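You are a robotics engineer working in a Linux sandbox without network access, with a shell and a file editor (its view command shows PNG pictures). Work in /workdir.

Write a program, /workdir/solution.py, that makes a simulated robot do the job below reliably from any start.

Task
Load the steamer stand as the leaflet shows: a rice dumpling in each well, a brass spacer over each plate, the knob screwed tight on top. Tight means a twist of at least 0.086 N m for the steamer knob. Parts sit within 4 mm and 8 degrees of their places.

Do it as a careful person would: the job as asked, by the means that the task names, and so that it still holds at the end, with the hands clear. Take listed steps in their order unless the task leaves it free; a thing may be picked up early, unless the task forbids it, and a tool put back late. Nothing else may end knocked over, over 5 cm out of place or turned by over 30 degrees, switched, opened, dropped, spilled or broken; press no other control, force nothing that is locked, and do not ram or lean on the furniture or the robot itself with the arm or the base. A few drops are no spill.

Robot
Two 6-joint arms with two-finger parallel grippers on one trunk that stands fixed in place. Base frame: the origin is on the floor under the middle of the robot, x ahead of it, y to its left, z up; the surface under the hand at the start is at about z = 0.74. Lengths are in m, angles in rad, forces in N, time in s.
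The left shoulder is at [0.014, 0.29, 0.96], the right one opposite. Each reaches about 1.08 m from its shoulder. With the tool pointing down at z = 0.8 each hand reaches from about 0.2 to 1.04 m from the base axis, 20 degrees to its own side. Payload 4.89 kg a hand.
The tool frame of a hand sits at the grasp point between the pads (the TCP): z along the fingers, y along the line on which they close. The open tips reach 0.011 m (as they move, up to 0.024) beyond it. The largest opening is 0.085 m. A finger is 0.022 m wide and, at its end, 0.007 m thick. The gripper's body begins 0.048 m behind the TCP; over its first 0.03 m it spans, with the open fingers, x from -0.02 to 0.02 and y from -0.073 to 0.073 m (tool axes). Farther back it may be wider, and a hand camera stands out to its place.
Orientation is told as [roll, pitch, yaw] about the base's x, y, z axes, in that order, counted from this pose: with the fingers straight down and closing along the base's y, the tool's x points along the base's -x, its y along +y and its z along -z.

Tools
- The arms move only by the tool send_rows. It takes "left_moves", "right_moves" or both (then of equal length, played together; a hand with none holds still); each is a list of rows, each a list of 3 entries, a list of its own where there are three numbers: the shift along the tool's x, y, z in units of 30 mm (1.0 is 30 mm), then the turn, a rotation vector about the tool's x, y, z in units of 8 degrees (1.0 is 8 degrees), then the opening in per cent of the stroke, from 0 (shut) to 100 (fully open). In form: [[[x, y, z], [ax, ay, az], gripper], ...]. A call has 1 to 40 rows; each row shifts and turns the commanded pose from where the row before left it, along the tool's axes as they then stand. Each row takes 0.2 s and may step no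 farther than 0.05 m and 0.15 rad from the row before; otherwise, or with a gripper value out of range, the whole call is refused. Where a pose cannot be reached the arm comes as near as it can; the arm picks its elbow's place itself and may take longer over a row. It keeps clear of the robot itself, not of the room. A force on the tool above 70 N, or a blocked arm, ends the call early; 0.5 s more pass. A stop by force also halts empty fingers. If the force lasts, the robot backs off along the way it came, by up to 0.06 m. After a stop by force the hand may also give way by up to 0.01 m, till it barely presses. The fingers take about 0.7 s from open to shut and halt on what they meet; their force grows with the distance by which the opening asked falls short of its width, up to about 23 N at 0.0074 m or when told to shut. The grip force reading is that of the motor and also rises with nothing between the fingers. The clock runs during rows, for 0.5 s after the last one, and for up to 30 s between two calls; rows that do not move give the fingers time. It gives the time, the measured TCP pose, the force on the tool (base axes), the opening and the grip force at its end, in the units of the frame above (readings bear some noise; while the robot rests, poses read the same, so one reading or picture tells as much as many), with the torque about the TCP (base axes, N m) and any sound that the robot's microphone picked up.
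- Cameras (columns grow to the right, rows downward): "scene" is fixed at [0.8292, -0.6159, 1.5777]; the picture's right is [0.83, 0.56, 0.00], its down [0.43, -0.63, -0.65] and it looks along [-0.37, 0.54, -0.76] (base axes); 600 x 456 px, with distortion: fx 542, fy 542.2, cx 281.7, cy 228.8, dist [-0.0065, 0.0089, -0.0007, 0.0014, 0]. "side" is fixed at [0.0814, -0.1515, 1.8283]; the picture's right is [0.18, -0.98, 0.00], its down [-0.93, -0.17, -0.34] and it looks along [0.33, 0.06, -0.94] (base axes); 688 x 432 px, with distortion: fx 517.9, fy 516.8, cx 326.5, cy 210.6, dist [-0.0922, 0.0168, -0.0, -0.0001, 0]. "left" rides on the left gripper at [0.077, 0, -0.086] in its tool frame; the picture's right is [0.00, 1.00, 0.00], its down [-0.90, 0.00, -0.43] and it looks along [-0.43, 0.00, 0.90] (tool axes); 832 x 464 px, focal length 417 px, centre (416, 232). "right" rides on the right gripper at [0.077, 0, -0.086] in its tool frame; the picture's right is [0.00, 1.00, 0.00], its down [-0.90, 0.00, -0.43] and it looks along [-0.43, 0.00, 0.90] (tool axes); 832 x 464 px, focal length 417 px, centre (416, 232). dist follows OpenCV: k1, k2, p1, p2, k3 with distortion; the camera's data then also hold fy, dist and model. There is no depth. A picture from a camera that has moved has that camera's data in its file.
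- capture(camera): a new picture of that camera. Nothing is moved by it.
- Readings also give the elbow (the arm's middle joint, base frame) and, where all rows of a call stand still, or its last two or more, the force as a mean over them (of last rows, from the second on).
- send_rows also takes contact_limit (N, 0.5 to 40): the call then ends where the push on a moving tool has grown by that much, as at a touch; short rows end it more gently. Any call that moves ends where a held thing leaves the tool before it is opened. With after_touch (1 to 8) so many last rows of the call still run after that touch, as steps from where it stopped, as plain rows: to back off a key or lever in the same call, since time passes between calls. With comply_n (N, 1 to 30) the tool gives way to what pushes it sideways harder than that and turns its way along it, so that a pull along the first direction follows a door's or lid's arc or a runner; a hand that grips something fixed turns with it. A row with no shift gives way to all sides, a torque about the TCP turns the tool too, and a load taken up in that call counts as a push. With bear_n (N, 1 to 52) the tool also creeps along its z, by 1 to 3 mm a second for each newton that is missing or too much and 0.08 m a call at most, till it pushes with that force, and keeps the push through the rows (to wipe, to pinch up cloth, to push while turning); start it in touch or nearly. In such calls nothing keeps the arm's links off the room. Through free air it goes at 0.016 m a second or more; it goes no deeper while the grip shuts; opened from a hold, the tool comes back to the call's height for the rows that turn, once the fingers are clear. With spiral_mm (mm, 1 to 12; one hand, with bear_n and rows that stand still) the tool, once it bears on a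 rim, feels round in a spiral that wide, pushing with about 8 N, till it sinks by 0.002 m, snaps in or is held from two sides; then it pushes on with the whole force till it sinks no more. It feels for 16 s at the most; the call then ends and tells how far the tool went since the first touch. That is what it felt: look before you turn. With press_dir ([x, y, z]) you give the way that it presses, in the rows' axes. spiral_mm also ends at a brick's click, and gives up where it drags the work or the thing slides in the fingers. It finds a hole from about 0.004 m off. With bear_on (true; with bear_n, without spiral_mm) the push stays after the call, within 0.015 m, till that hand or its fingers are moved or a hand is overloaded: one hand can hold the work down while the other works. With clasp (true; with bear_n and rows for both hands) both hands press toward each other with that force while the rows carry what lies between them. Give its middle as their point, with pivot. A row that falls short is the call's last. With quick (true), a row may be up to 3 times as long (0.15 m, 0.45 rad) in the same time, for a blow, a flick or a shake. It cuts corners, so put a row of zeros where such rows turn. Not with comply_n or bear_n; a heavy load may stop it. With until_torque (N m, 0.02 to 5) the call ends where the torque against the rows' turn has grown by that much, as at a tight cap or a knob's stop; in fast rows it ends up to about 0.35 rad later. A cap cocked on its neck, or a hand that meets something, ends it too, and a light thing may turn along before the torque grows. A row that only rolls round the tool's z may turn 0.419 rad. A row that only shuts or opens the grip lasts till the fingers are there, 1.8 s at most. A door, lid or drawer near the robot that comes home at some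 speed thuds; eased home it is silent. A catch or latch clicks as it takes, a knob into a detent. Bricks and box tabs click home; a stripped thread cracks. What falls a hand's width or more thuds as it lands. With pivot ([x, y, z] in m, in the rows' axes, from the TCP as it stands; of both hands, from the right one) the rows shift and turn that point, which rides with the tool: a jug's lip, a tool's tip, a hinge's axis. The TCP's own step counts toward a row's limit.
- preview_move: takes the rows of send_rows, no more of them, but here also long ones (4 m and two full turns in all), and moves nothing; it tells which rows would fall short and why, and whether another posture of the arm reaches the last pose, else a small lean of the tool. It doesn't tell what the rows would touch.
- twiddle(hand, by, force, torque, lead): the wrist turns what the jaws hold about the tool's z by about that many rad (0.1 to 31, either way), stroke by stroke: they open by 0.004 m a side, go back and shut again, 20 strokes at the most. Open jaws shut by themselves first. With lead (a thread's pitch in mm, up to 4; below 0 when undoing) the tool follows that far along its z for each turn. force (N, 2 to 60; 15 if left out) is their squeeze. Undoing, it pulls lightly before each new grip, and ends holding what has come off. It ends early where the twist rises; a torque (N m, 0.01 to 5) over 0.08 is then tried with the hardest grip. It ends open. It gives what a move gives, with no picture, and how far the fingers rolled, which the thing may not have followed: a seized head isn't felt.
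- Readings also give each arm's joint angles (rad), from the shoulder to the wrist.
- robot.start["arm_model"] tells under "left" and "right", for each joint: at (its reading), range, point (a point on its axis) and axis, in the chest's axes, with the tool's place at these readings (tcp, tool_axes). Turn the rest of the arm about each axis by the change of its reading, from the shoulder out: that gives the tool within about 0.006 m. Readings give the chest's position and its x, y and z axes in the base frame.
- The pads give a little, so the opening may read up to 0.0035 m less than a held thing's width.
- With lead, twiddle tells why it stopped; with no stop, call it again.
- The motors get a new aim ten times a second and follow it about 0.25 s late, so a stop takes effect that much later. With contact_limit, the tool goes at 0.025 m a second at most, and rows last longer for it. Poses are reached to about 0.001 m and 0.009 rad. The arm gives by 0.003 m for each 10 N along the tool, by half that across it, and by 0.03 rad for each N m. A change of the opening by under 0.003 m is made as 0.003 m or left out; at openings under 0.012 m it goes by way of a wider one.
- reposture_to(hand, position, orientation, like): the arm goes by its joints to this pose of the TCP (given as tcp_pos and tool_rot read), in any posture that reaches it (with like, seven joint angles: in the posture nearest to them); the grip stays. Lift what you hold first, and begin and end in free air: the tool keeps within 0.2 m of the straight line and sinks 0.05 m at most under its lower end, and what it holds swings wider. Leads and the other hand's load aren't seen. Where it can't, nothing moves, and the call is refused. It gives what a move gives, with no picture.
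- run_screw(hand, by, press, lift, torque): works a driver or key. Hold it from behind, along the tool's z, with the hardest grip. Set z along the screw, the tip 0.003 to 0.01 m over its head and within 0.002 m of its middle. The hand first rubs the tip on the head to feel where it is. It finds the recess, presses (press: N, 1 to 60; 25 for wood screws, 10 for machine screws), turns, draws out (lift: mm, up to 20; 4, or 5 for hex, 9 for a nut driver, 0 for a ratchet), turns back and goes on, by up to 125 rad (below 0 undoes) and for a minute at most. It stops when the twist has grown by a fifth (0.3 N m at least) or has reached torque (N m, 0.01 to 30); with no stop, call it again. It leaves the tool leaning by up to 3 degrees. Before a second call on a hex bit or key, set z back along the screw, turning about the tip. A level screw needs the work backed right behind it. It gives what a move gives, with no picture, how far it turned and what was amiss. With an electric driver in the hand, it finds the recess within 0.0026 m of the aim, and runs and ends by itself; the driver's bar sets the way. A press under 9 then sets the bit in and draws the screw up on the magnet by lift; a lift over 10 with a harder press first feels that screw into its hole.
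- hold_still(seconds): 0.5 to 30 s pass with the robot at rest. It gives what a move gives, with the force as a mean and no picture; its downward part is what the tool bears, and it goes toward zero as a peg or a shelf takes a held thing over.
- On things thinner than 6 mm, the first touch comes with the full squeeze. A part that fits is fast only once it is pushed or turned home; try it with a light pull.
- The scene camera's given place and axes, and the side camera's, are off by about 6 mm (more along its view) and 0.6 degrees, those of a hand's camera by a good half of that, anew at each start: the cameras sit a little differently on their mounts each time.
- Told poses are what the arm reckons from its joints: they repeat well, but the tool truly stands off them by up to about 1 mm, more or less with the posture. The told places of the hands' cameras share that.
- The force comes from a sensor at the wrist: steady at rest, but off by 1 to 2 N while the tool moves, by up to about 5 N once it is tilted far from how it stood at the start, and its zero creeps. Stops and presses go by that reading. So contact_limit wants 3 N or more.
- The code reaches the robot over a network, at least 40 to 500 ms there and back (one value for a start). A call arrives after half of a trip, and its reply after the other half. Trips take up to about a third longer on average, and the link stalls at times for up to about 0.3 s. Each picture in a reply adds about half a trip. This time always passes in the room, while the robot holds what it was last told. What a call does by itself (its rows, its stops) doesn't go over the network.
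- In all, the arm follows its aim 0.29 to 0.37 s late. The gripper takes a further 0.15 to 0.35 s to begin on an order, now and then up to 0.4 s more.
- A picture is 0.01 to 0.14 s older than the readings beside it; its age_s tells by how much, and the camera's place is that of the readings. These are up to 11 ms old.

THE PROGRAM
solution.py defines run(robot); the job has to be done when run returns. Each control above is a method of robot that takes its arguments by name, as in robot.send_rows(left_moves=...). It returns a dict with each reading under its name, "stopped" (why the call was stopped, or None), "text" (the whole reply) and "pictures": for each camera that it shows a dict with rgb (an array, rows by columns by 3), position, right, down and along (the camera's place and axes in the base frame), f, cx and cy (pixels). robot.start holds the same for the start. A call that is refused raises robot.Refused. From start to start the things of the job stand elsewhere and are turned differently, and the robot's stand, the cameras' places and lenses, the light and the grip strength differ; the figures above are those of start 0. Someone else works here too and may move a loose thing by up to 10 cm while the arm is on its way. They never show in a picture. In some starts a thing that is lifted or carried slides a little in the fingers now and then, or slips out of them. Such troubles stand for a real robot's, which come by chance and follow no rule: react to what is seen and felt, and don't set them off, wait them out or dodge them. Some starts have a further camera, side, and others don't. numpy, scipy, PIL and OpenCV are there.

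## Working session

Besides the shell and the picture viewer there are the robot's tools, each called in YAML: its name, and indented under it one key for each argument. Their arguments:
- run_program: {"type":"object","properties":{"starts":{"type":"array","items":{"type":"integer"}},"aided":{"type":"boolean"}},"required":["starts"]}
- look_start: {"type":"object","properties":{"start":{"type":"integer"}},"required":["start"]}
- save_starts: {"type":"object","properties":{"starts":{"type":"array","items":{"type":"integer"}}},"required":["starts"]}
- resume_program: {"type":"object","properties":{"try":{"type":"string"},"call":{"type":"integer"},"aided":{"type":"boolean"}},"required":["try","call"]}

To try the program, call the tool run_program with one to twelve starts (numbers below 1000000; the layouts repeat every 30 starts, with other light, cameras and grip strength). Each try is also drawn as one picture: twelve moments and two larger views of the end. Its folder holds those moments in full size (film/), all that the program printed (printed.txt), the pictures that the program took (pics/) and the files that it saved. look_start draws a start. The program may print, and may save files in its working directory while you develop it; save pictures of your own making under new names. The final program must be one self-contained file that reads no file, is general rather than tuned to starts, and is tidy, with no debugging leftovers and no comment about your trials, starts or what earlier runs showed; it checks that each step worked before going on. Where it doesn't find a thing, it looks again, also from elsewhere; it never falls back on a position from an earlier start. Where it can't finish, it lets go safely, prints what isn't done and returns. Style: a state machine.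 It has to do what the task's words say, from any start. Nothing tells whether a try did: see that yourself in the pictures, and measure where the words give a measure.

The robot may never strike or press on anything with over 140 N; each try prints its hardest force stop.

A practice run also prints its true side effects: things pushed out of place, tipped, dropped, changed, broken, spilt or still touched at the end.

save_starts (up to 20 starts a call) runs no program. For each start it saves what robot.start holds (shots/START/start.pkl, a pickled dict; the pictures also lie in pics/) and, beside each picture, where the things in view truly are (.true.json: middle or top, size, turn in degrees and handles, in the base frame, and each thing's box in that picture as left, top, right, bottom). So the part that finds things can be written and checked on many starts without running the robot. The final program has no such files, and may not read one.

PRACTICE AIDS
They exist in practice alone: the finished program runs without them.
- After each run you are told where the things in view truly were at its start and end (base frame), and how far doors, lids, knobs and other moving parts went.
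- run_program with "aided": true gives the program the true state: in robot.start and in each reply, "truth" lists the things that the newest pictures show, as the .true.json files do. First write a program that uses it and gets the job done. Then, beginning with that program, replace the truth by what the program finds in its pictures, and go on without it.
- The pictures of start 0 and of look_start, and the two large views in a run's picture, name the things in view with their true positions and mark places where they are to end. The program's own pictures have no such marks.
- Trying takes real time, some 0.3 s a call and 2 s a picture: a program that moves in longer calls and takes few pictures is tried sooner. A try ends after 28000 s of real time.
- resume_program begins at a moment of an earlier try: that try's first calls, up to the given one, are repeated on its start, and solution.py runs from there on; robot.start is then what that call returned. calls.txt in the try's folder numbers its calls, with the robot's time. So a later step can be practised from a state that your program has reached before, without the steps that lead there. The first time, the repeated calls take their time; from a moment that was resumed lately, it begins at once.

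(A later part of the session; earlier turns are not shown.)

```bash
cd /workdir; cat src/d_hand.py src/e_scene.py
```

```text
# ---------------------------------------------------------------- the hands

FULL_OPENING = 0.085
FINGERS_DOWN = np.diag([-1.0, 1.0, -1.0])
CAMERA = Pose(np.array([0.077, 0.0, -0.0866]), turn([0, -0.4435, 0]) @ about_z(90))    # in the tool's axes
TRAVEL_HEIGHT = ROD_TOP + 0.062    # the hand, and what it holds, pass over the stand at this height


class Trouble(Exception):
    """A step went wrong; the program takes stock and tries it again."""


class Defeat(Exception):
    """The job cannot be finished."""


def tool(yaw, tilt=0.0):
    """The tool's axes. A tilt above zero swings the fingers ahead, away from the camera's side."""
    return about_z(yaw) @ about_y(-tilt) @ FINGERS_DOWN


def yaw_of(pose):
    return bearing(pose.rot[:, 1]) - 90


def raised(pose):
    return Pose(at_height(pose.pos, max(pose.pos[2], TRAVEL_HEIGHT)), pose.rot)


def box(x, y, z):
    return np.array([[i, j, k] for i in x for j in y for k in z], float)


def finger_tip(opening):
    """How far the finger tips reach beyond the TCP."""
    return math.sqrt(0.057 ** 2 - (opening / 2 - 0.0055) ** 2) - 0.034


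def finger_parts(opening):
    """The two fingers and their links as convex point sets in the tool's axes."""
    inner, tip = opening / 2, finger_tip(opening)
    pad = np.vstack([box((-0.011, 0.011), (inner, inner + 0.0075), (tip,)),
                     box((-0.011, 0.011), (inner, inner + 0.017), (tip - 0.0375,))])
    link = np.vstack([box((-0.016, 0.016), (inner, inner + 0.027), (tip - 0.041,)),
                      box((-0.0195, 0.0195), (0.0, min(inner + 0.043, 0.073)), (-0.075,))])
    return [part * (1, side, 1) for part in (pad, link) for side in (1, -1)]


def clearance(pose, opening, width, points):
    """How near the points come to the hand while its fingers go from opening to width; below zero they are inside."""
    inner, outer, tip = width / 2, opening / 2, finger_tip(width)
    blocks = np.array([    # least and greatest x, |y| and z
        [(-0.011, inner, tip - 0.010), (0.011, outer + 0.0085, tip)],
        [(-0.011, inner, tip - 0.024), (0.011, outer + 0.0130, tip - 0.010)],
        [(-0.012, inner, tip - 0.042), (0.012, outer + 0.0170, tip - 0.024)],
        [(-0.020, -1.00, -0.085), (0.020, outer + 0.0450, tip - 0.042)],
        [(-0.0375, -1.0, -0.180), (0.0375, 0.050, -0.085)],
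        [(-0.055, -1.00, -0.122), (0.100, 0.030, -0.084)],
        [(-0.070, -1.00, -0.300), (0.070, 0.070, -0.180)]])
    local = pose.local(points)
    local[:, 1] = np.abs(local[:, 1])
    local = local[(local[:, 1] < 0.10) & (np.abs(local[:, 0]) < 0.13) & (local[:, 2] < 0.05)][:, None]
    beyond = np.maximum(blocks[:, 0] - local, local - blocks[:, 1])
    return np.min(np.linalg.norm(np.maximum(beyond, 0), axis=2) + np.minimum(beyond.max(2), 0), initial=0.03)


class Hand:
    """One arm with its gripper and camera."""

    def __init__(self, robot, side):
        self.robot, self.side = robot, side
        self.sign = 1 if side == "left" else -1
        self.base = np.array(robot.start["arm_model"][side]["point"][0])
        self.mount, self.calibrated = np.zeros(6), False
        self.bias = np.zeros(6)    # the camera's account of the tool's pose, less the arm's
        self.note(robot.start)
        self.opening = min(self.width, FULL_OPENING)

    def note(self, reply):
        self.reading = Pose(np.array(reply[self.side + "_tcp_pos"], float),
                            Rotation.from_euler("xyz", reply[self.side + "_tool_rot"]).as_matrix() @ FINGERS_DOWN)
        self.pose = self.reading.stepped(self.bias)
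        self.width = reply[self.side + "_gripper_width"]
        self.squeeze = reply[self.side + "_gripper_force"]

    def look(self, hide_fingers=True):
        view = View(self.robot.capture(camera=self.side)["pictures"][self.side], self.mount)
        self.pose = view.told @ CAMERA.inverse()
        self.bias = self.pose.step_from(self.reading)
        return self.without_fingers(view) if hide_fingers else view

    def without_fingers(self, view):
        return view.without([self.pose.place(part) for part in finger_parts(self.width)], 3 if self.calibrated else 16)

    def neutral(self, pose):
        """The yaw at which the arm's last joint is in the middle of its range."""
        wrist = pose.place(np.array([0, 0, -0.242])) - self.base
        return bearing(wrist) + self.sign * math.degrees(math.asin(min(0.134 / math.hypot(*wrist[:2]), 1)))

    def twist(self, pose):
        return wrap(yaw_of(pose) - self.neutral(pose))

    def suits(self, pose):
        """A quick test that the pose keeps the last joint off its ends and the wrist off the shoulder."""
        return abs(self.twist(pose)) < 160 and apart(pose.place(np.array([0, 0, -0.242])), self.base) > 0.272

    def viewpoint(self, target, distance, tilt, yaw):
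        """The pose in which the camera looks straight at target."""
        rot = tool(yaw, tilt)
        return Pose(target - rot @ CAMERA.place(UP * distance), rot)

    def rows(self, goals, stride=0.04):
        """Rows that lead straight from goal to goal, turning the way that the last joint allows."""
        rows, here = [], self.pose
        for goal in goals:
            start, (first, last) = here, (self.neutral(pose) + self.twist(pose) for pose in (here, goal))
            upright = about_z(-first) @ start.rot
            lean = turn_of(about_z(-last) @ goal.rot @ upright.T)
            angle = math.hypot(math.radians(last - first), np.linalg.norm(lean))
            count = max(1, math.ceil(max(np.linalg.norm(goal.pos - start.pos), 0.3 * angle) / stride))
            for share in np.arange(1, count + 1) / count:
                there = Pose(start.pos + share * (goal.pos - start.pos),
                             about_z(first + share * (last - first)) @ turn(share * lean) @ upright)
                step, here = here.inverse() @ there, there
                rows.append([(step.pos / 0.03).tolist(), (np.degrees(turn_of(step.rot)) / 8).tolist(), self.percent])
        return rows

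    @property
    def percent(self):
        return float(100 * self.opening / FULL_OPENING)

    def reaches(self, goals):
        stride = 0.06
        while len(self.rows(goals, stride)) > 40:
            stride *= 1.3
        return "fall short" not in self.robot.preview_move(**{self.side + "_moves": self.rows(goals, stride)})["text"]

    def send(self, rows, **options):
        """Plays the rows and tells whether the stop that the options ask for has ended them."""
        reply = self.robot.send_rows(**{self.side + "_moves": rows}, **options)
        self.note(reply)
        if any("out of reach" in key for key in reply):
            raise Trouble(f"the {self.side} hand fell short of its pose")
        if reply["stopped"] and (not options or "left the tool" in reply["stopped"]):
            raise Trouble(reply["stopped"])
        return bool(reply["stopped"])

    def move(self, *goals, opening=None, stride=0.04):
        if opening is not None:
            self.opening = opening
        rows = self.rows(goals, stride)
        for first in range(0, len(rows), 40):
            self.send(rows[first:first + 40])

    def feel(self, goal, force, stride=0.005):
        """Goes toward goal till the push grows by force; tells whether it did."""
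        return self.send(self.rows([goal], stride)[:40], contact_limit=force)

    def descend(self, goal, force, stride=0.005):
        """Goes down to goal; tells whether it is held up on the way. A touch counts once it is felt twice."""
        while self.feel(goal, force, stride) and self.pose.pos[2] > goal.pos[2] + 0.003:
            height = self.pose.pos[2]
            if not self.feel(goal, force, 0.002):
                break
            if self.pose.pos[2] > max(height - 0.004, goal.pos[2] + 0.003):
                return True
        return False

    def grip(self, opening):
        self.opening = opening
        for _ in range(3):
            reply = self.robot.send_rows(**{self.side + "_moves": [[[0, 0, 0], [0, 0, 0], self.percent]]})
            self.note(reply)
            if not reply["stopped"]:
                break

    def squeezes(self, count):
        """Readings of the grip force at rest."""
        for _ in range(count):
            self.note(self.robot.hold_still(seconds=0.5))
            yield self.squeeze

    def pinch(self, opening):
        """Shuts the fingers so that they only just press a soft thing. Each try starts from open fingers."""
        for narrower in np.arange(7) * 0.0006:
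            self.grip(opening - narrower)
            if np.mean(list(self.squeezes(5))) > 0.35:
                return
            self.grip(opening + 0.006)
        raise Trouble("the fingers find nothing to hold")

    def route(self, goal):
        """The way to goal that passes over everything on the table."""
        if apart(goal.pos, self.pose.pos) < 0.01 and np.allclose(goal.rot, self.pose.rot, atol=0.1):
            return [goal]
        return [raised(pose) for pose in (self.pose, goal) if pose.pos[2] < TRAVEL_HEIGHT - 0.005] + [goal]

    def travel(self, goal, opening=None):
        self.move(*self.route(goal), opening=opening)

    def look_from(self, goal):
        """The view from goal, or None if the arm cannot get there."""
        if not (self.suits(goal) and self.reaches(self.route(goal))):
            return None
        self.travel(goal, FULL_OPENING)
        return self.look()

    def watch(self, target, distance, tilt, yaw):
        """A view of target from above; a more slanting one where the arm is too short, or else None."""
        ways = [(tilt, yaw)] + [(tilt + more, bearing(target - self.base)) for more in (0, 15, 30, 45)]
        views = (self.look_from(raised(self.viewpoint(target, distance, *way))) for way in ways)
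        return next(filter(None, views), None)

    def park(self):
        goal = Pose(np.array([0.45, 0.56 * self.sign, TABLE + 0.34]), tool(0))
        if np.linalg.norm(goal.pos - self.pose.pos) > 0.02:
            self.travel(goal)


# ---------------------------------------------------------------- what stands on the table

CALIBRATION_VIEWS = ((0, -20, 0.30), (65, 5, 0.32), (125, -10, 0.30), (-15, 20, 0.36), (-65, 5, 0.32))
ROBOT_FRONT = np.array([[0.16, y, TABLE + z] for y in np.arange(-0.6, 0.6, 0.02) for z in (0.04, 0.07)])


def middle_of(sighting):
    tumble = TUMBLES.get(sighting.shape.name)
    return tumble.middle(sighting.pose) if tumble else sighting.pose.pos


def distinct(sightings):
    """Of sightings in one place, the best; brass is taken for nothing else."""
    kept = []
    for s in sorted(sightings, key=lambda s: -s.match - (s.shape.name == "spacer")):
        if all(apart(middle_of(s), middle_of(t)) > 0.6 * (s.shape.radius + t.shape.radius) for t in kept):
            kept.append(s)
    return kept


class Scene:
    """What is known of the things on the table, and the looks that keep it up to date."""

    def __init__(self, hands):
        self.hands = hands
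        self.plates = 0         # plates on the rod
        self.top = None         # pose of the top plate, or of the bare stand
        self.dumplings = {}     # sightings of the dumplings in the top plate's wells
        self.leaflet = None     # points of the space that is kept free behind the stand
        self.tray = None
        self.area = {}          # where each hand last found loose parts
        self.things = []        # sightings of the loose parts
        self.upright = None     # once a part may have fallen: the places of those known to stand upright

    def other(self, hand):
        return self.hands["right" if hand.side == "left" else "left"]

    @property
    def top_shape(self):
        return PLATES_ON_ROD[self.plates - 1] if self.plates else STAND

    @property
    def top_foot(self):
        return TIER_FEET[self.plates - 1] if self.plates else TABLE

    def on_stack(self, point):
        return self.plates > 0 and apart(point, self.top.pos) < PLATE.radius

    def floor_at(self, point):
        """The level on which a part would stand at this point."""
        if self.on_stack(point):
            off = min(apart(point, well) for well in self.top.place(WELLS))
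            return self.top.pos[2] + min(WELLS[0, 2] + off ** 2 / 0.064, 0.012)
        if self.tray is None:
            return (TABLE + TRAY_FLOOR) / 2
        x, y, _ = self.tray.local(point)
        return TRAY_FLOOR if -0.1905 < x < 0.1115 and abs(y) < 0.1205 else TABLE

    def well_inside_tray(self, point):
        """The nearest point that lies a good way inside the tray's rim."""
        if self.tray is None or self.on_stack(point):
            return point
        return self.tray.place(np.clip(self.tray.local(point), (-0.14, -0.07, -1), (0.06, 0.07, 1)))

    def free_spot(self, part):
        """A place on the tray with room all round."""
        obstacles = self.obstacles(part)
        spots = level_grid(0.2, 0.02) + middle_of(part)
        spots = [self.well_inside_tray(spot) for spot in spots if not self.on_stack(spot)]
        best = max(spots, key=lambda spot: min(np.linalg.norm((obstacles - spot)[:, :2], axis=1).min(), 0.07)
                   - 0.1 * apart(spot, (0.55, -0.25)) - 0.05 * apart(spot, middle_of(part)))
        return at_height(best, self.floor_at(best))

    def obstacles(self, but=None):
        """Points on all that stands about."""
        things = [s for s in self.things + list(self.dumplings.values()) if s is not but]
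        points = [s.pose.place(SKINS[s.shape.name]) for s in things]
        points += [SKINS["plate"] + at_height(self.top.pos, foot) for foot in TIER_FEET[:self.plates]]
        points += [SKINS["stand"] + at_height(self.top.pos, TABLE), ROBOT_FRONT]
        return np.vstack(points + ([self.tray.place(SKINS["tray"])] if self.tray else []))

    def trusts(self, s):
        """Whether the part is known to stand upright."""
        return (self.upright is None or s.shape is PLATE
                or s.pose.lean < 20 and any(apart(s.pose.pos, place) < 0.003 for place in self.upright))

    def distrust(self, part):
        """The part may have fallen over, and so may any other that is next seen in a new place."""
        if part.shape.name not in TUMBLES:
            return
        if self.upright is None:
            self.upright = [s.pose.pos for s in self.things]
        self.upright = [place for place in self.upright if apart(place, part.pose.pos) > 0.01]

    # ------------------------------------------------------------ the stack

    def sight_top(self, hand, view):
        """The top of the stack where it is thought to be, or None."""
        spread = doubt(0.004, 0.001 if hand.calibrated else 0.006, 0.5)
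        sighting = search(self.top_shape, view, self.top, spread, 0.012, (-6, -3, 0, 3, 6) if self.plates else None)
        unmoved = sighting.match > 0.55 and sighting.shown > 0.15 and apart(sighting.pose.pos, self.top.pos) < 0.002
        return sighting if unmoved or convinces(sighting) else None

    def note_top(self, hand, sightings):
        """Takes the stack's pose from the last sighting and from those that agree with it."""
        last = sightings[-1]
        sightings = [s for s in sightings if np.linalg.norm(s.pose.pos - last.pose.pos) < 0.003]
        guess = Pose(at_height(last.pose.pos, self.top_foot), about_z(last.pose.yaw))
        self.top = fuse(sightings, guess, doubt(0.01, 0.0008, 0.3))[0] if hand.calibrated else guess

    def seek_stack(self, hand, first):
        """Looks over the table till the stack is found, and returns a view of it."""
        for point in self.lookouts(hand, first):
            wide = self.overview(hand, point)
            for found in detect(self.top_shape, wide, self.top_foot, 0.006)[:4] if wide else []:
                view = self.overview(hand, at_height(found.pose.pos, self.top_foot) - (0.05, 0, 0), 0.34) or wide
                sighting = search(self.top_shape, view, found.pose, doubt(0.004, 0.006, 0.5), 0.012)
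                if convinces(sighting) and shows_rod(view, sighting.pose.pos, self.top_foot):
                    self.note_top(hand, [sighting])
                    return view
        raise Defeat("the stand is not to be seen")

    def view_stack(self, hand):
        """Measures the stack from right above and returns that view."""
        self.other(hand).park()
        yaw = hand.neutral(hand.pose) + np.clip(hand.twist(hand.pose), -90, 90)
        view = hand.watch(self.top.pos, max(0.24, ROD_TOP + 0.18 - self.top_foot), -18, yaw)
        sighting = view and self.sight_top(hand, view)
        if not sighting:
            return self.seek_stack(hand, self.top.pos)
        self.note_top(hand, [sighting])
        return view

    def read_wells(self, view):
        """Notes the dumplings in the top plate's wells."""
        found = [search(DUMPLING, view, Pose(well), doubt(0.004, 0.0003), 0.009) for well in self.top.place(WELLS)]
        self.dumplings = {well: s for well, s in enumerate(found) if convinces(s)}

    def badly_seated(self):
        return [s for well, s in self.dumplings.items() if apart(s.pose.pos, self.top.place(WELLS[well])) > 0.003]

    def strays(self, hand, name):
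        """Parts of this kind that have fallen on the top plate."""
        view = self.view_stack(hand)
        taken = [self.top.pos] + [self.top.place(WELLS[well]) for well in self.dumplings]
        deck = self.top.pos[2] + 0.008
        found = detect(TUMBLES[name].shape, view, deck, 0.005) + detect_fallen(TUMBLES[name], view, deck)
        return distinct([s for s in found if s.match > 0.62 and self.on_stack(middle_of(s))
                         and all(apart(middle_of(s), place) > 0.016 for place in taken)])

    # ------------------------------------------------------------ the table

    def lookouts(self, hand, first):
        """Points of the table to look at, beginning with first."""
        grid = [np.array([x, y * hand.sign, TABLE]) for x in (0.38, 0.60, 0.82) for y in (0.46, 0.22, -0.02, -0.22)]
        return [at_height(first, TABLE)] + sorted(grid, key=lambda point: apart(point, first))

    def overview(self, hand, point, distance=0.42):
        """A view from above, with the other hand out of the way; None if the point is too far off."""
        self.other(hand).park()
        return hand.watch(point, distance, -20, 0)

    def calibrate(self, hand, shape, pose):
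        """Finds how the camera really sits on the hand, from several views of a plate."""
        sightings = []
        middle = hand.neutral(Pose(pose.pos, tool(0)))
        for yaw, tilt, distance in CALIBRATION_VIEWS:
            view = hand.look_from(raised(hand.viewpoint(pose.pos + 0.012 * UP, distance, tilt, middle + yaw)))
            if view:
                sightings.append(search(shape, view, pose, doubt(0.01, 0.006, 3), 0.016, (-3, 0, 3)))
        sightings = [s for s in sightings if s.spots >= 10]
        if len(sightings) < 3:
            raise Trouble("the plate is no longer where it was")
        guess = Pose(pose.pos, swing(pose.rot[:, 2], UP) @ pose.rot) if pose.lean < 3 else pose
        spread = doubt(0.01, 0.01, 0.3 if pose.lean < 3 else 5)
        _, mount, worst = fuse(sightings, guess, spread, np.repeat([0.004, 0.008], 3))
        if worst > 0.0012:
            raise Trouble("the views of the plate do not agree")
        hand.mount, hand.calibrated = mount, True

    def survey_tray(self, hand, view, point):
        """Notes the tray's pose; the first time, it looks again to get the whole tray into the picture."""
        tray = find_tray(view)
        green = np.argwhere(is_green(view.smooth) & (view.clear > 0))[:, ::-1]
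        if self.tray is None and len(green) > 2000:
            middle = (tray.pos if tray else np.median(view.on_level(green, TABLE), 0)) - (0.05, 0, 0)
            if tray is None or apart(middle, point) > 0.03:
                view = self.overview(hand, middle) or view
                tray = find_tray(view)
        if tray:
            self.tray, self.area[hand.side] = tray, tray.place(np.array([-0.05, 0, 0]))
        return view

    def survey(self, hand, point, name):
        """Notes the loose parts about this point that the hand has to do with."""
        view, self.things = self.overview(hand, point), []
        if not view:
            return
        if name == "plate":
            found = detect(PLATE, view, BOARD_TOP - 0.002, 0.006)
            self.things = [s for s in found if apart(s.pose.pos, self.top.pos) > 0.07]
            return
        stack = lathe([(0.078, TABLE), (0.078, self.top_foot + 0.03)], 24) + at_height(self.top.pos, 0)
        view = self.survey_tray(hand, view, point).without([stack], 2)
        for s in distinct([s for shape in (DUMPLING, SPACER, KNOB) for s in detect(shape, view, TRAY_FLOOR - 0.001)]):
            foot = view.on_level(view.project(s.pose.pos), self.floor_at(s.pose.pos))
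            self.things.append(fit(s.shape, view, Pose(foot, s.pose.rot), doubt(0.003, 0.0005)))
        if self.upright is not None and not any(s.shape.name == name and self.trusts(s) for s in self.things):
            self.things = distinct(self.things + detect_fallen(TUMBLES[name], view, TRAY_FLOOR - 0.001))

    def confirm(self, hand, faint):
        """Whether a faintly seen part shows again from nearer by. Its place is then taken from that look."""
        for yaw in (50, -40):
            view = hand.watch(middle_of(faint), 0.26, -10, yaw)
            close = view and search(faint.shape, view, faint.pose, doubt(0.003, 0.0005), 0.008)
            if close and convinces(close) and close.match > 0.6:
                faint.pose, faint.match = close.pose, close.match
                return True
        return False

    def low_views(self, hand, part):
        """Up to three views of the part from low down and from different sides."""
        target, obstacles, options = middle_of(part), self.obstacles(part), []
        for yaw in range(-180, 180, 15):
            for tilt in (35, 22):
                pose = hand.viewpoint(target, 0.20, tilt, yaw)
                gap = min(clearance(pose.shifted(UP * h), FULL_OPENING, FULL_OPENING, np.vstack([obstacles, self.leaflet]))
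                          for h in (0, 0.03, 0.06, 0.09))
                if hand.suits(pose) and gap > 0.012:
                    ahead = Pose(target, swing(UP, unit(pose.place(CAMERA.pos) - target))).local(obstacles)
                    hiding = np.sum((np.linalg.norm(ahead[:, :2], axis=1) < 0.02) & (ahead[:, 2] > 0))
                    options.append((min(hiding / 15, 4) - tilt / 10 + abs(hand.twist(pose)) / 200, yaw, pose))
        chosen = []
        for _, yaw, pose in sorted(options, key=lambda option: option[0]):
            if len(chosen) < 3 and all(abs(wrap(yaw - yaw_of(other))) > 50 for other in chosen):
                chosen += [pose] if hand.reaches(hand.route(pose)) else []
        return list(filter(None, map(hand.look_from, sorted(chosen, key=hand.twist))))
```

```bash
cd /workdir; sed -n 1,330p src/f_job.py
```

```text
# ---------------------------------------------------------------- the job

TWIST = 0.12          # N m, a safe way above the 0.086 that counts as tight
FIRST_WELL = 75       # bearing of a well of the lowest plate; each further plate is turned by 60 degrees
TRIES_PER_PART = 12
FAINT = 0.72          # a loose part whose outline matches less well than this is looked at twice


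@dataclass
class Grip:
    """How a kind of part is held. Those that go on the rod are held aslant, which keeps the hand off the rod."""
    side: str
    tilt: float
    back: float       # the TCP stands this far behind the part's axis
    rises: tuple      # and at one of these heights over its foot, the best first
    open_to: float
    shut_to: float
    let_go: float
    widths: tuple     # the range of openings that means it is held


GRIPS = {
    "plate": Grip("left", 37, 0.005, (0.039,), 0.042, 0.0, 0.036, (0.019, 0.028)),
    "dumpling": Grip("right", 0, 0.0, (0.0295, 0.0325), 0.0475, 0.035, 0.044, (0.029, 0.040)),
    "spacer": Grip("right", 35, 0.005, (0.028, 0.031), 0.036, 0.0, 0.034, (0.014, 0.026)),
    "knob": Grip("right", 0, 0.0, (0.037, 0.040), 0.046, 0.0, 0.044, (0.024, 0.035)),
}
LOW_DUMPLING_GRIP = replace(GRIPS["dumpling"], tilt=13, back=0.0045)
STEPS = [(shape, tier) for tier in range(3) for shape in (PLATE, DUMPLING, SPACER)] + [(KNOB, 2)]


def cheapest(options):
    """The options whose first entry, the cost, is finite; the cheapest first."""
    return sorted([option for option in options if option[0] < math.inf], key=lambda option: option[0])


class Loader:
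    """The state machine. Each state is a method that returns the next state.

    find_stand -> find_part -> plan -> pick -> carry -> aim -> thread, set_dumpling or screw_knob -> check -> finish
    A part that may have fallen over goes through inspect and reposition first. Any Trouble leads to recover.
    """

    def __init__(self, robot):
        self.robot = robot
        self.hands = {side: Hand(robot, side) for side in ("left", "right")}
        self.scene = Scene(self.hands)
        self.step = 0
        self.tries = 0
        self.choices = []       # sightings of the parts that may be taken next
        self.misses = []        # places where a pick came to nothing
        self.lost = False       # a part has left the fingers, and may lie on the stack
        self.part = None        # the sighting of the part that is being fetched
        self.grasp = None       # the hand's pose for taking it
        self.held = None        # its pose in the tool's axes, while it is held
        self.well = None        # the well that it is meant for
        self.seat_yaw = None    # its turn in its place, counted from the top plate's
        self.release = None     # the hand's pose for setting a fallen part down again

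    def run(self):
        state = self.find_stand
        try:
            while state:
                try:
                    state = state()
                except (Trouble, self.robot.Refused) as trouble:
                    self.count_try(trouble)
                    state = self.recover
        except Defeat as defeat:
            self.give_up(defeat)

    def count_try(self, reason):
        print(f"{self.label}: {reason}")
        self.tries += 1
        if self.tries > TRIES_PER_PART:
            raise Defeat("too many tries")

    # ------------------------------------------------------------ what the present step is about

    @property
    def shape(self):
        return STEPS[self.step][0]

    @property
    def tier(self):
        return STEPS[self.step][1]

    @property
    def label(self):
        return "knob" if self.shape is KNOB else f"{self.shape.name} of tier {self.tier + 1}"

    @property
    def grip(self):
        return LOW_DUMPLING_GRIP if (self.shape, self.tier) == (DUMPLING, 0) else GRIPS[self.shape.name]

    @property
    def hand(self):
        return self.hands[self.grip.side]

    def seat(self, yaw=None, well=None):
        """The pose in which the part belongs."""
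        top, top_foot = self.scene.top, self.scene.top_foot
        rot = about_z(top.yaw + (self.seat_yaw if yaw is None else yaw))
        if self.shape is DUMPLING:
            return Pose(top.place(WELLS[self.well if well is None else well]), rot)
        foot = {"plate": TIER_FEET[self.tier], "spacer": top_foot + PLATE.height, "knob": KNOB_SEAT}[self.shape.name]
        return Pose(top.pos + UP * (foot - top_foot), rot)

    def stagger(self):
        """The turn of the next plate, counted from the top of the stack."""
        return 60 if self.scene.plates else FIRST_WELL - self.scene.top.yaw

    def misses_at(self, part):
        return sum(apart(part.pose.pos, place) < 0.008 for place in self.misses)

    # ------------------------------------------------------------ planning

    def obstacles_near(self, point, but=None):
        obstacles = self.scene.obstacles(but)
        return obstacles[np.linalg.norm((obstacles - point)[:, :2], axis=1) < 0.25]

    def awkwardness(self, pose, opening, obstacles):
        """The cost of coming straight down to this pose: little room for the hand, or a twisted wrist."""
        if not self.hand.suits(pose):
            return math.inf
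        width = self.grip.widths[1] - 0.004
        gap = min(clearance(pose.shifted(UP * h), opening, width, obstacles) for h in (0, 0.025, 0.06, 0.11))
        behind = clearance(pose, opening, width, self.scene.leaflet)
        return (max(0.0, 0.006 - gap) / 0.003) ** 2 + (0.03 - behind) / 0.02 + (self.hand.twist(pose) / 110) ** 2

    def off_floor(self, pose):
        """The pose, raised as far as it takes to keep the finger tips off what is under them."""
        pads = [pad for opening in (self.grip.open_to, self.grip.widths[0]) for pad in finger_parts(opening)[:2]]
        rise = max(self.scene.floor_at(corner) + 0.0015 - corner[2] for corner in pose.place(np.vstack(pads)))
        return pose.shifted(UP * max(0.0, rise))

    def grasp_pose(self, part, yaw, rise):
        """The hand's pose for taking a part that stands in the given pose."""
        lean = swing(UP, part.rot[:, 2]) if self.shape is PLATE and part.lean > 3 else np.eye(3)
        grasp = Pose(part.pos + lean @ (UP * rise - self.grip.back * heading(yaw)), lean @ tool(yaw, self.grip.tilt))
        return self.off_floor(grasp) if self.scene.on_stack(part.pos) else grasp

    def hold(self, grasp, part):
        """The part's pose in the tool's axes; a round part counts as facing the way of the hand."""
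        return grasp.inverse() @ (part if self.shape is PLATE else Pose(part.pos, about_z(yaw_of(grasp))))

    def berths(self, part, held):
        """The ways of setting the held part in its place, as (cost, well, yaw), the best first."""
        if self.shape is PLATE:
            ways = [(None, self.stagger() + 120 * k) for k in range(3)]
        elif self.shape is DUMPLING:
            wells = [well for well in range(3) if self.scene.dumplings.get(well, part) is part]
            ways = [(well, 120 * well + side + aside) for well in wells
                    for side in ((180, 0) if self.tier else (180,)) for aside in (-20, -10, 0, 10, 20)]
        else:
            ways = [(None, yaw) for yaw in range(0, 360, 10)]
        obstacles = self.obstacles_near(self.scene.top.pos, part)
        return cheapest((self.awkwardness(self.seat(yaw, well) @ held.inverse(), self.grip.let_go, obstacles), well, yaw)
                        for well, yaw in ways)

    def choose_berth(self, part, held, way_there, most):
        """Takes the best way of setting the part down that the arm can reach; tells whether there is one."""
        for _, well, yaw in self.berths(part, held)[:most]:
            seated = self.seat(yaw, well) @ held.inverse()
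            if self.hand.reaches(way_there + self.hovers(held, yaw, well) + [raised(seated), seated]):
                self.well, self.seat_yaw = well, yaw
                return True
        return False

    def over_seat(self, foot, held, yaw=None, well=None):
        """The hand's pose with the part's foot at this height right over its place."""
        seat = self.seat(yaw, well)
        return Pose(at_height(seat.pos, foot), seat.rot) @ held.inverse()

    def hovers(self, held, yaw=None, well=None):
        """The poses from which the stack is measured with the part in the hand, seen past that part."""
        over, top = self.over_seat(ROD_TOP + 0.026, held, yaw, well), self.scene.top.pos
        if self.grip.tilt < 20:
            return [over]
        camera = over.place(CAMERA.pos)
        back = 0.8 * (camera[2] - top[2] - 0.01) - apart(camera, top) + (0.02 if self.shape is SPACER else 0)
        last = over.shifted(unit(at_height(camera - top, 0)) * back)
        aside = about_z(-30 if self.hand.twist(last) > 0 else 30)
        return [Pose(top + aside @ (last.pos - top), aside @ last.rot), last]

    def way_out(self, grasp, part):
        """The way up toward the stand. It keeps low till it is over the tray, which would catch a falling part."""
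        foot, top = part.pose.pos, self.scene.top.pos
        if self.scene.on_stack(foot):
            return [raised(grasp)]
        inward = np.zeros(3) if self.shape is PLATE else self.scene.well_inside_tray(foot) - foot
        obstacles, width = self.obstacles_near(foot, part), self.grip.widths[1]

        def free(shift):
            near = obstacles[np.linalg.norm((obstacles - foot - shift)[:, :2], axis=1) < self.shape.radius + 0.008]
            return (np.all(near[:, 2] < foot[2] + shift[2] - 0.005)
                    and clearance(grasp.shifted(shift), width, width, obstacles) > 0.005)

        lift = next((h for h in (0.02, 0.032) if all(free(UP * h + k / 8 * inward) for k in range(9))), 0.047)
        clear = grasp.shifted(inward + UP * 0.047)
        toward = at_height(top - clear.pos, 0)
        high = clear.shifted(unit(toward) * max(0.0, np.linalg.norm(toward) - 0.21))
        return [grasp.shifted(UP * lift), grasp.shifted(UP * lift + inward), clear, raised(high)]

    def rightings(self):
        """The ways of turning the fallen part toward upright, as (cost, grasp, release), the best first."""
        tumble, part = TUMBLES[self.shape.name], self.part.pose
        spot = self.scene.free_spot(self.part)
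        here, there = self.obstacles_near(part.pos, self.part), self.obstacles_near(spot, self.part)
        options = []
        for yaw in bearing(part.rot[:, 2]) + np.arange(0, 360, 90 if part.lean > 20 else 30):
            for tilt in range(-50, 41, 10):
                rot = tool(yaw, tilt)
                lowest = self.off_floor(Pose(tumble.middle(part) - 0.017 * rot[:, 2], rot))
                cost, grasp = min(((self.awkwardness(lowest.shifted(UP * h), self.grip.open_to, here) + h / 0.002,
                                    lowest.shifted(UP * h)) for h in (0, 0.002, 0.004)), key=lambda option: option[0])
                held = grasp.inverse() @ part
                for last_tilt in range(-50, 41, 10):
                    rest = tumble.rest(spot + 0.001 * UP, tool(yaw, last_tilt) @ held.rot)
                    release = self.off_floor(rest @ held.inverse())
                    total = cost + self.awkwardness(release, self.grip.open_to, there) + rest.lean / 12
                    options.append((total + (tilt ** 2 + last_tilt ** 2) / 3000, grasp, release))
        return cheapest(options)

    # ------------------------------------------------------------ the part in the fingers

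    def holds(self):
        """Whether the part is in the fingers. A dumpling is held so lightly that one reading may not tell."""
        hand, (low, high) = self.hand, self.grip.widths
        if self.held is None or not low <= hand.width <= high:
            return False
        if self.shape is not DUMPLING:
            return hand.squeeze > 0.5
        return (hand.squeeze > 0.25 or any(squeeze > 0.25 for squeeze in hand.squeezes(6))
                or self.fit_held(hand.look()).match > 0.7)

    def feel_held(self):
        if not self.holds():
            raise Trouble("the fingers do not hold the part")

    def fit_held(self, view):
        guess = self.hand.pose @ self.held
        line = np.arange(-12, 13) * 0.0007
        shifts = np.dstack(np.meshgrid(line, 0.0, line)).reshape(-1, 3)
        shifts = np.vstack([shifts + (0, side, 0) for side in (-0.0007, 0, 0.0007)]) @ self.hand.pose.rot.T
        yaws = range(-21, 22, 3) if self.shape is PLATE else self.shape.yaws
        tries = [Pose(guess.pos, guess.rot @ about_z(yaw)) for yaw in yaws]
        return best_fit(self.shape, view, tries, shifts, doubt(0.002, 0.002, 3))

    def sight_held(self, view):
        """Measures how the part sits in the fingers, where it may have slid or swung."""
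        hand, shape = self.hand, self.shape
        guess, sighting = hand.pose @ self.held, self.fit_held(view)
        if sighting.match < 0.35:
            raise Trouble("the part is not seen in the fingers")
        turned = Pose(guess.pos, guess.rot @ about_z(wrap(sighting.pose.yaw - guess.yaw)))
        part = fuse([sighting], turned, doubt(0.0008, 0.002, 3))[0]
        if shape is not PLATE:
            part = Pose(part.pos, swing(guess.rot[:, 2], part.rot[:, 2]) @ guess.rot)
        self.held = hand.pose.inverse() @ part

    def sight_past_held(self, view):
        skin = (self.hand.pose @ self.held).place(SKINS[self.shape.name])
        return self.scene.sight_top(self.hand, self.hand.without_fingers(view).without([skin], 8))

    def take(self, grasp, part):
        """Goes down to grasp from just above it and shuts the fingers on the part, which has the given pose."""
        hand = self.hand
        hand.move(grasp.shifted(UP * 0.028))
        if hand.descend(grasp, 3.5):
            self.scene.distrust(self.part)
            raise Trouble("the fingers met something on the way down")
        (hand.pinch if self.shape is DUMPLING else hand.grip)(self.grip.shut_to)
        self.grasp, self.held = hand.pose, self.hold(hand.pose, part)
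        self.held.pos[1] = 0.0
        self.feel_held()
        self.scene.dumplings = {well: s for well, s in self.scene.dumplings.items() if s is not self.part}

    def let_go(self, retreat):
        self.held = self.release = None
        self.hand.grip(max(self.grip.let_go, self.hand.width + 0.004))
        self.hand.move(self.hand.pose.shifted(retreat), stride=0.02)

    def put_down(self, release):
        self.hand.travel(release.shifted(UP * 0.015))
        self.hand.descend(release, 3, 0.003)
        self.let_go(0.05 * UP)

    def foot(self):
        return (self.hand.pose @ self.held).pos[2]

    def come_over_rod(self):
        self.hand.move(self.over_seat(ROD_TOP + 0.014, self.held), stride=0.02)
        self.hand.move(self.over_seat(ROD_TOP + 0.005, self.held), stride=0.005)

    def feel_for_rod(self):
        down = (-UP @ self.hand.pose.rot).tolist()
        self.hand.send([[[0, 0, 0], [0, 0, 0], self.hand.percent]] * 2, bear_n=4, spiral_mm=4, press_dir=down)

    def sits(self, view):
        """Whether the view shows the plate, spacer or knob in its place. A plate becomes the stack's new top."""
        scene = self.scene
        if self.shape is PLATE:
            seat = self.seat(self.stagger())
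            sighting = search(PLATES_ON_ROD[self.tier], view, seat, doubt(0.004, 0.002, 1), 0.008, range(-60, 60, 3))
            if not convinces(sighting) or abs(sighting.pose.pos[2] - seat.pos[2]) > 0.003:
                return False
            scene.plates, scene.dumplings = self.tier + 1, {}
            scene.note_top(self.hand, [sighting])
            return True
        below = scene.sight_top(self.hand, view)
        if not below:
            return False
        scene.note_top(self.hand, [below])
        seat = self.seat(0)
        sighting = best_fit(self.shape, view, [Pose(seat.pos, about_z(yaw)) for yaw in self.shape.yaws],
                            np.outer(np.arange(-3, 11) * 0.001, UP), doubt(0.0005, 0.003))
        return convinces(sighting) and np.linalg.norm(sighting.pose.pos - seat.pos) < 0.003

    def side_view(self):
        hand = self.hand
        return hand.watch(self.seat(0).pos, 0.26, 15, hand.neutral(Pose(self.scene.top.pos, tool(0)))) or hand.look()

    # ------------------------------------------------------------ the states

    def find_stand(self):
        scene = self.scene
        scene.seek_stack(self.hands["left"], np.array([0.52, 0.15, TABLE]))
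        scene.leaflet = at_height(scene.top.pos, TABLE) + np.array(
            [[0.16 + 0.35 * z, y, z] for y in np.arange(-0.26, 0.26, 0.02) for z in np.arange(0.02, 0.28, 0.02)])
```

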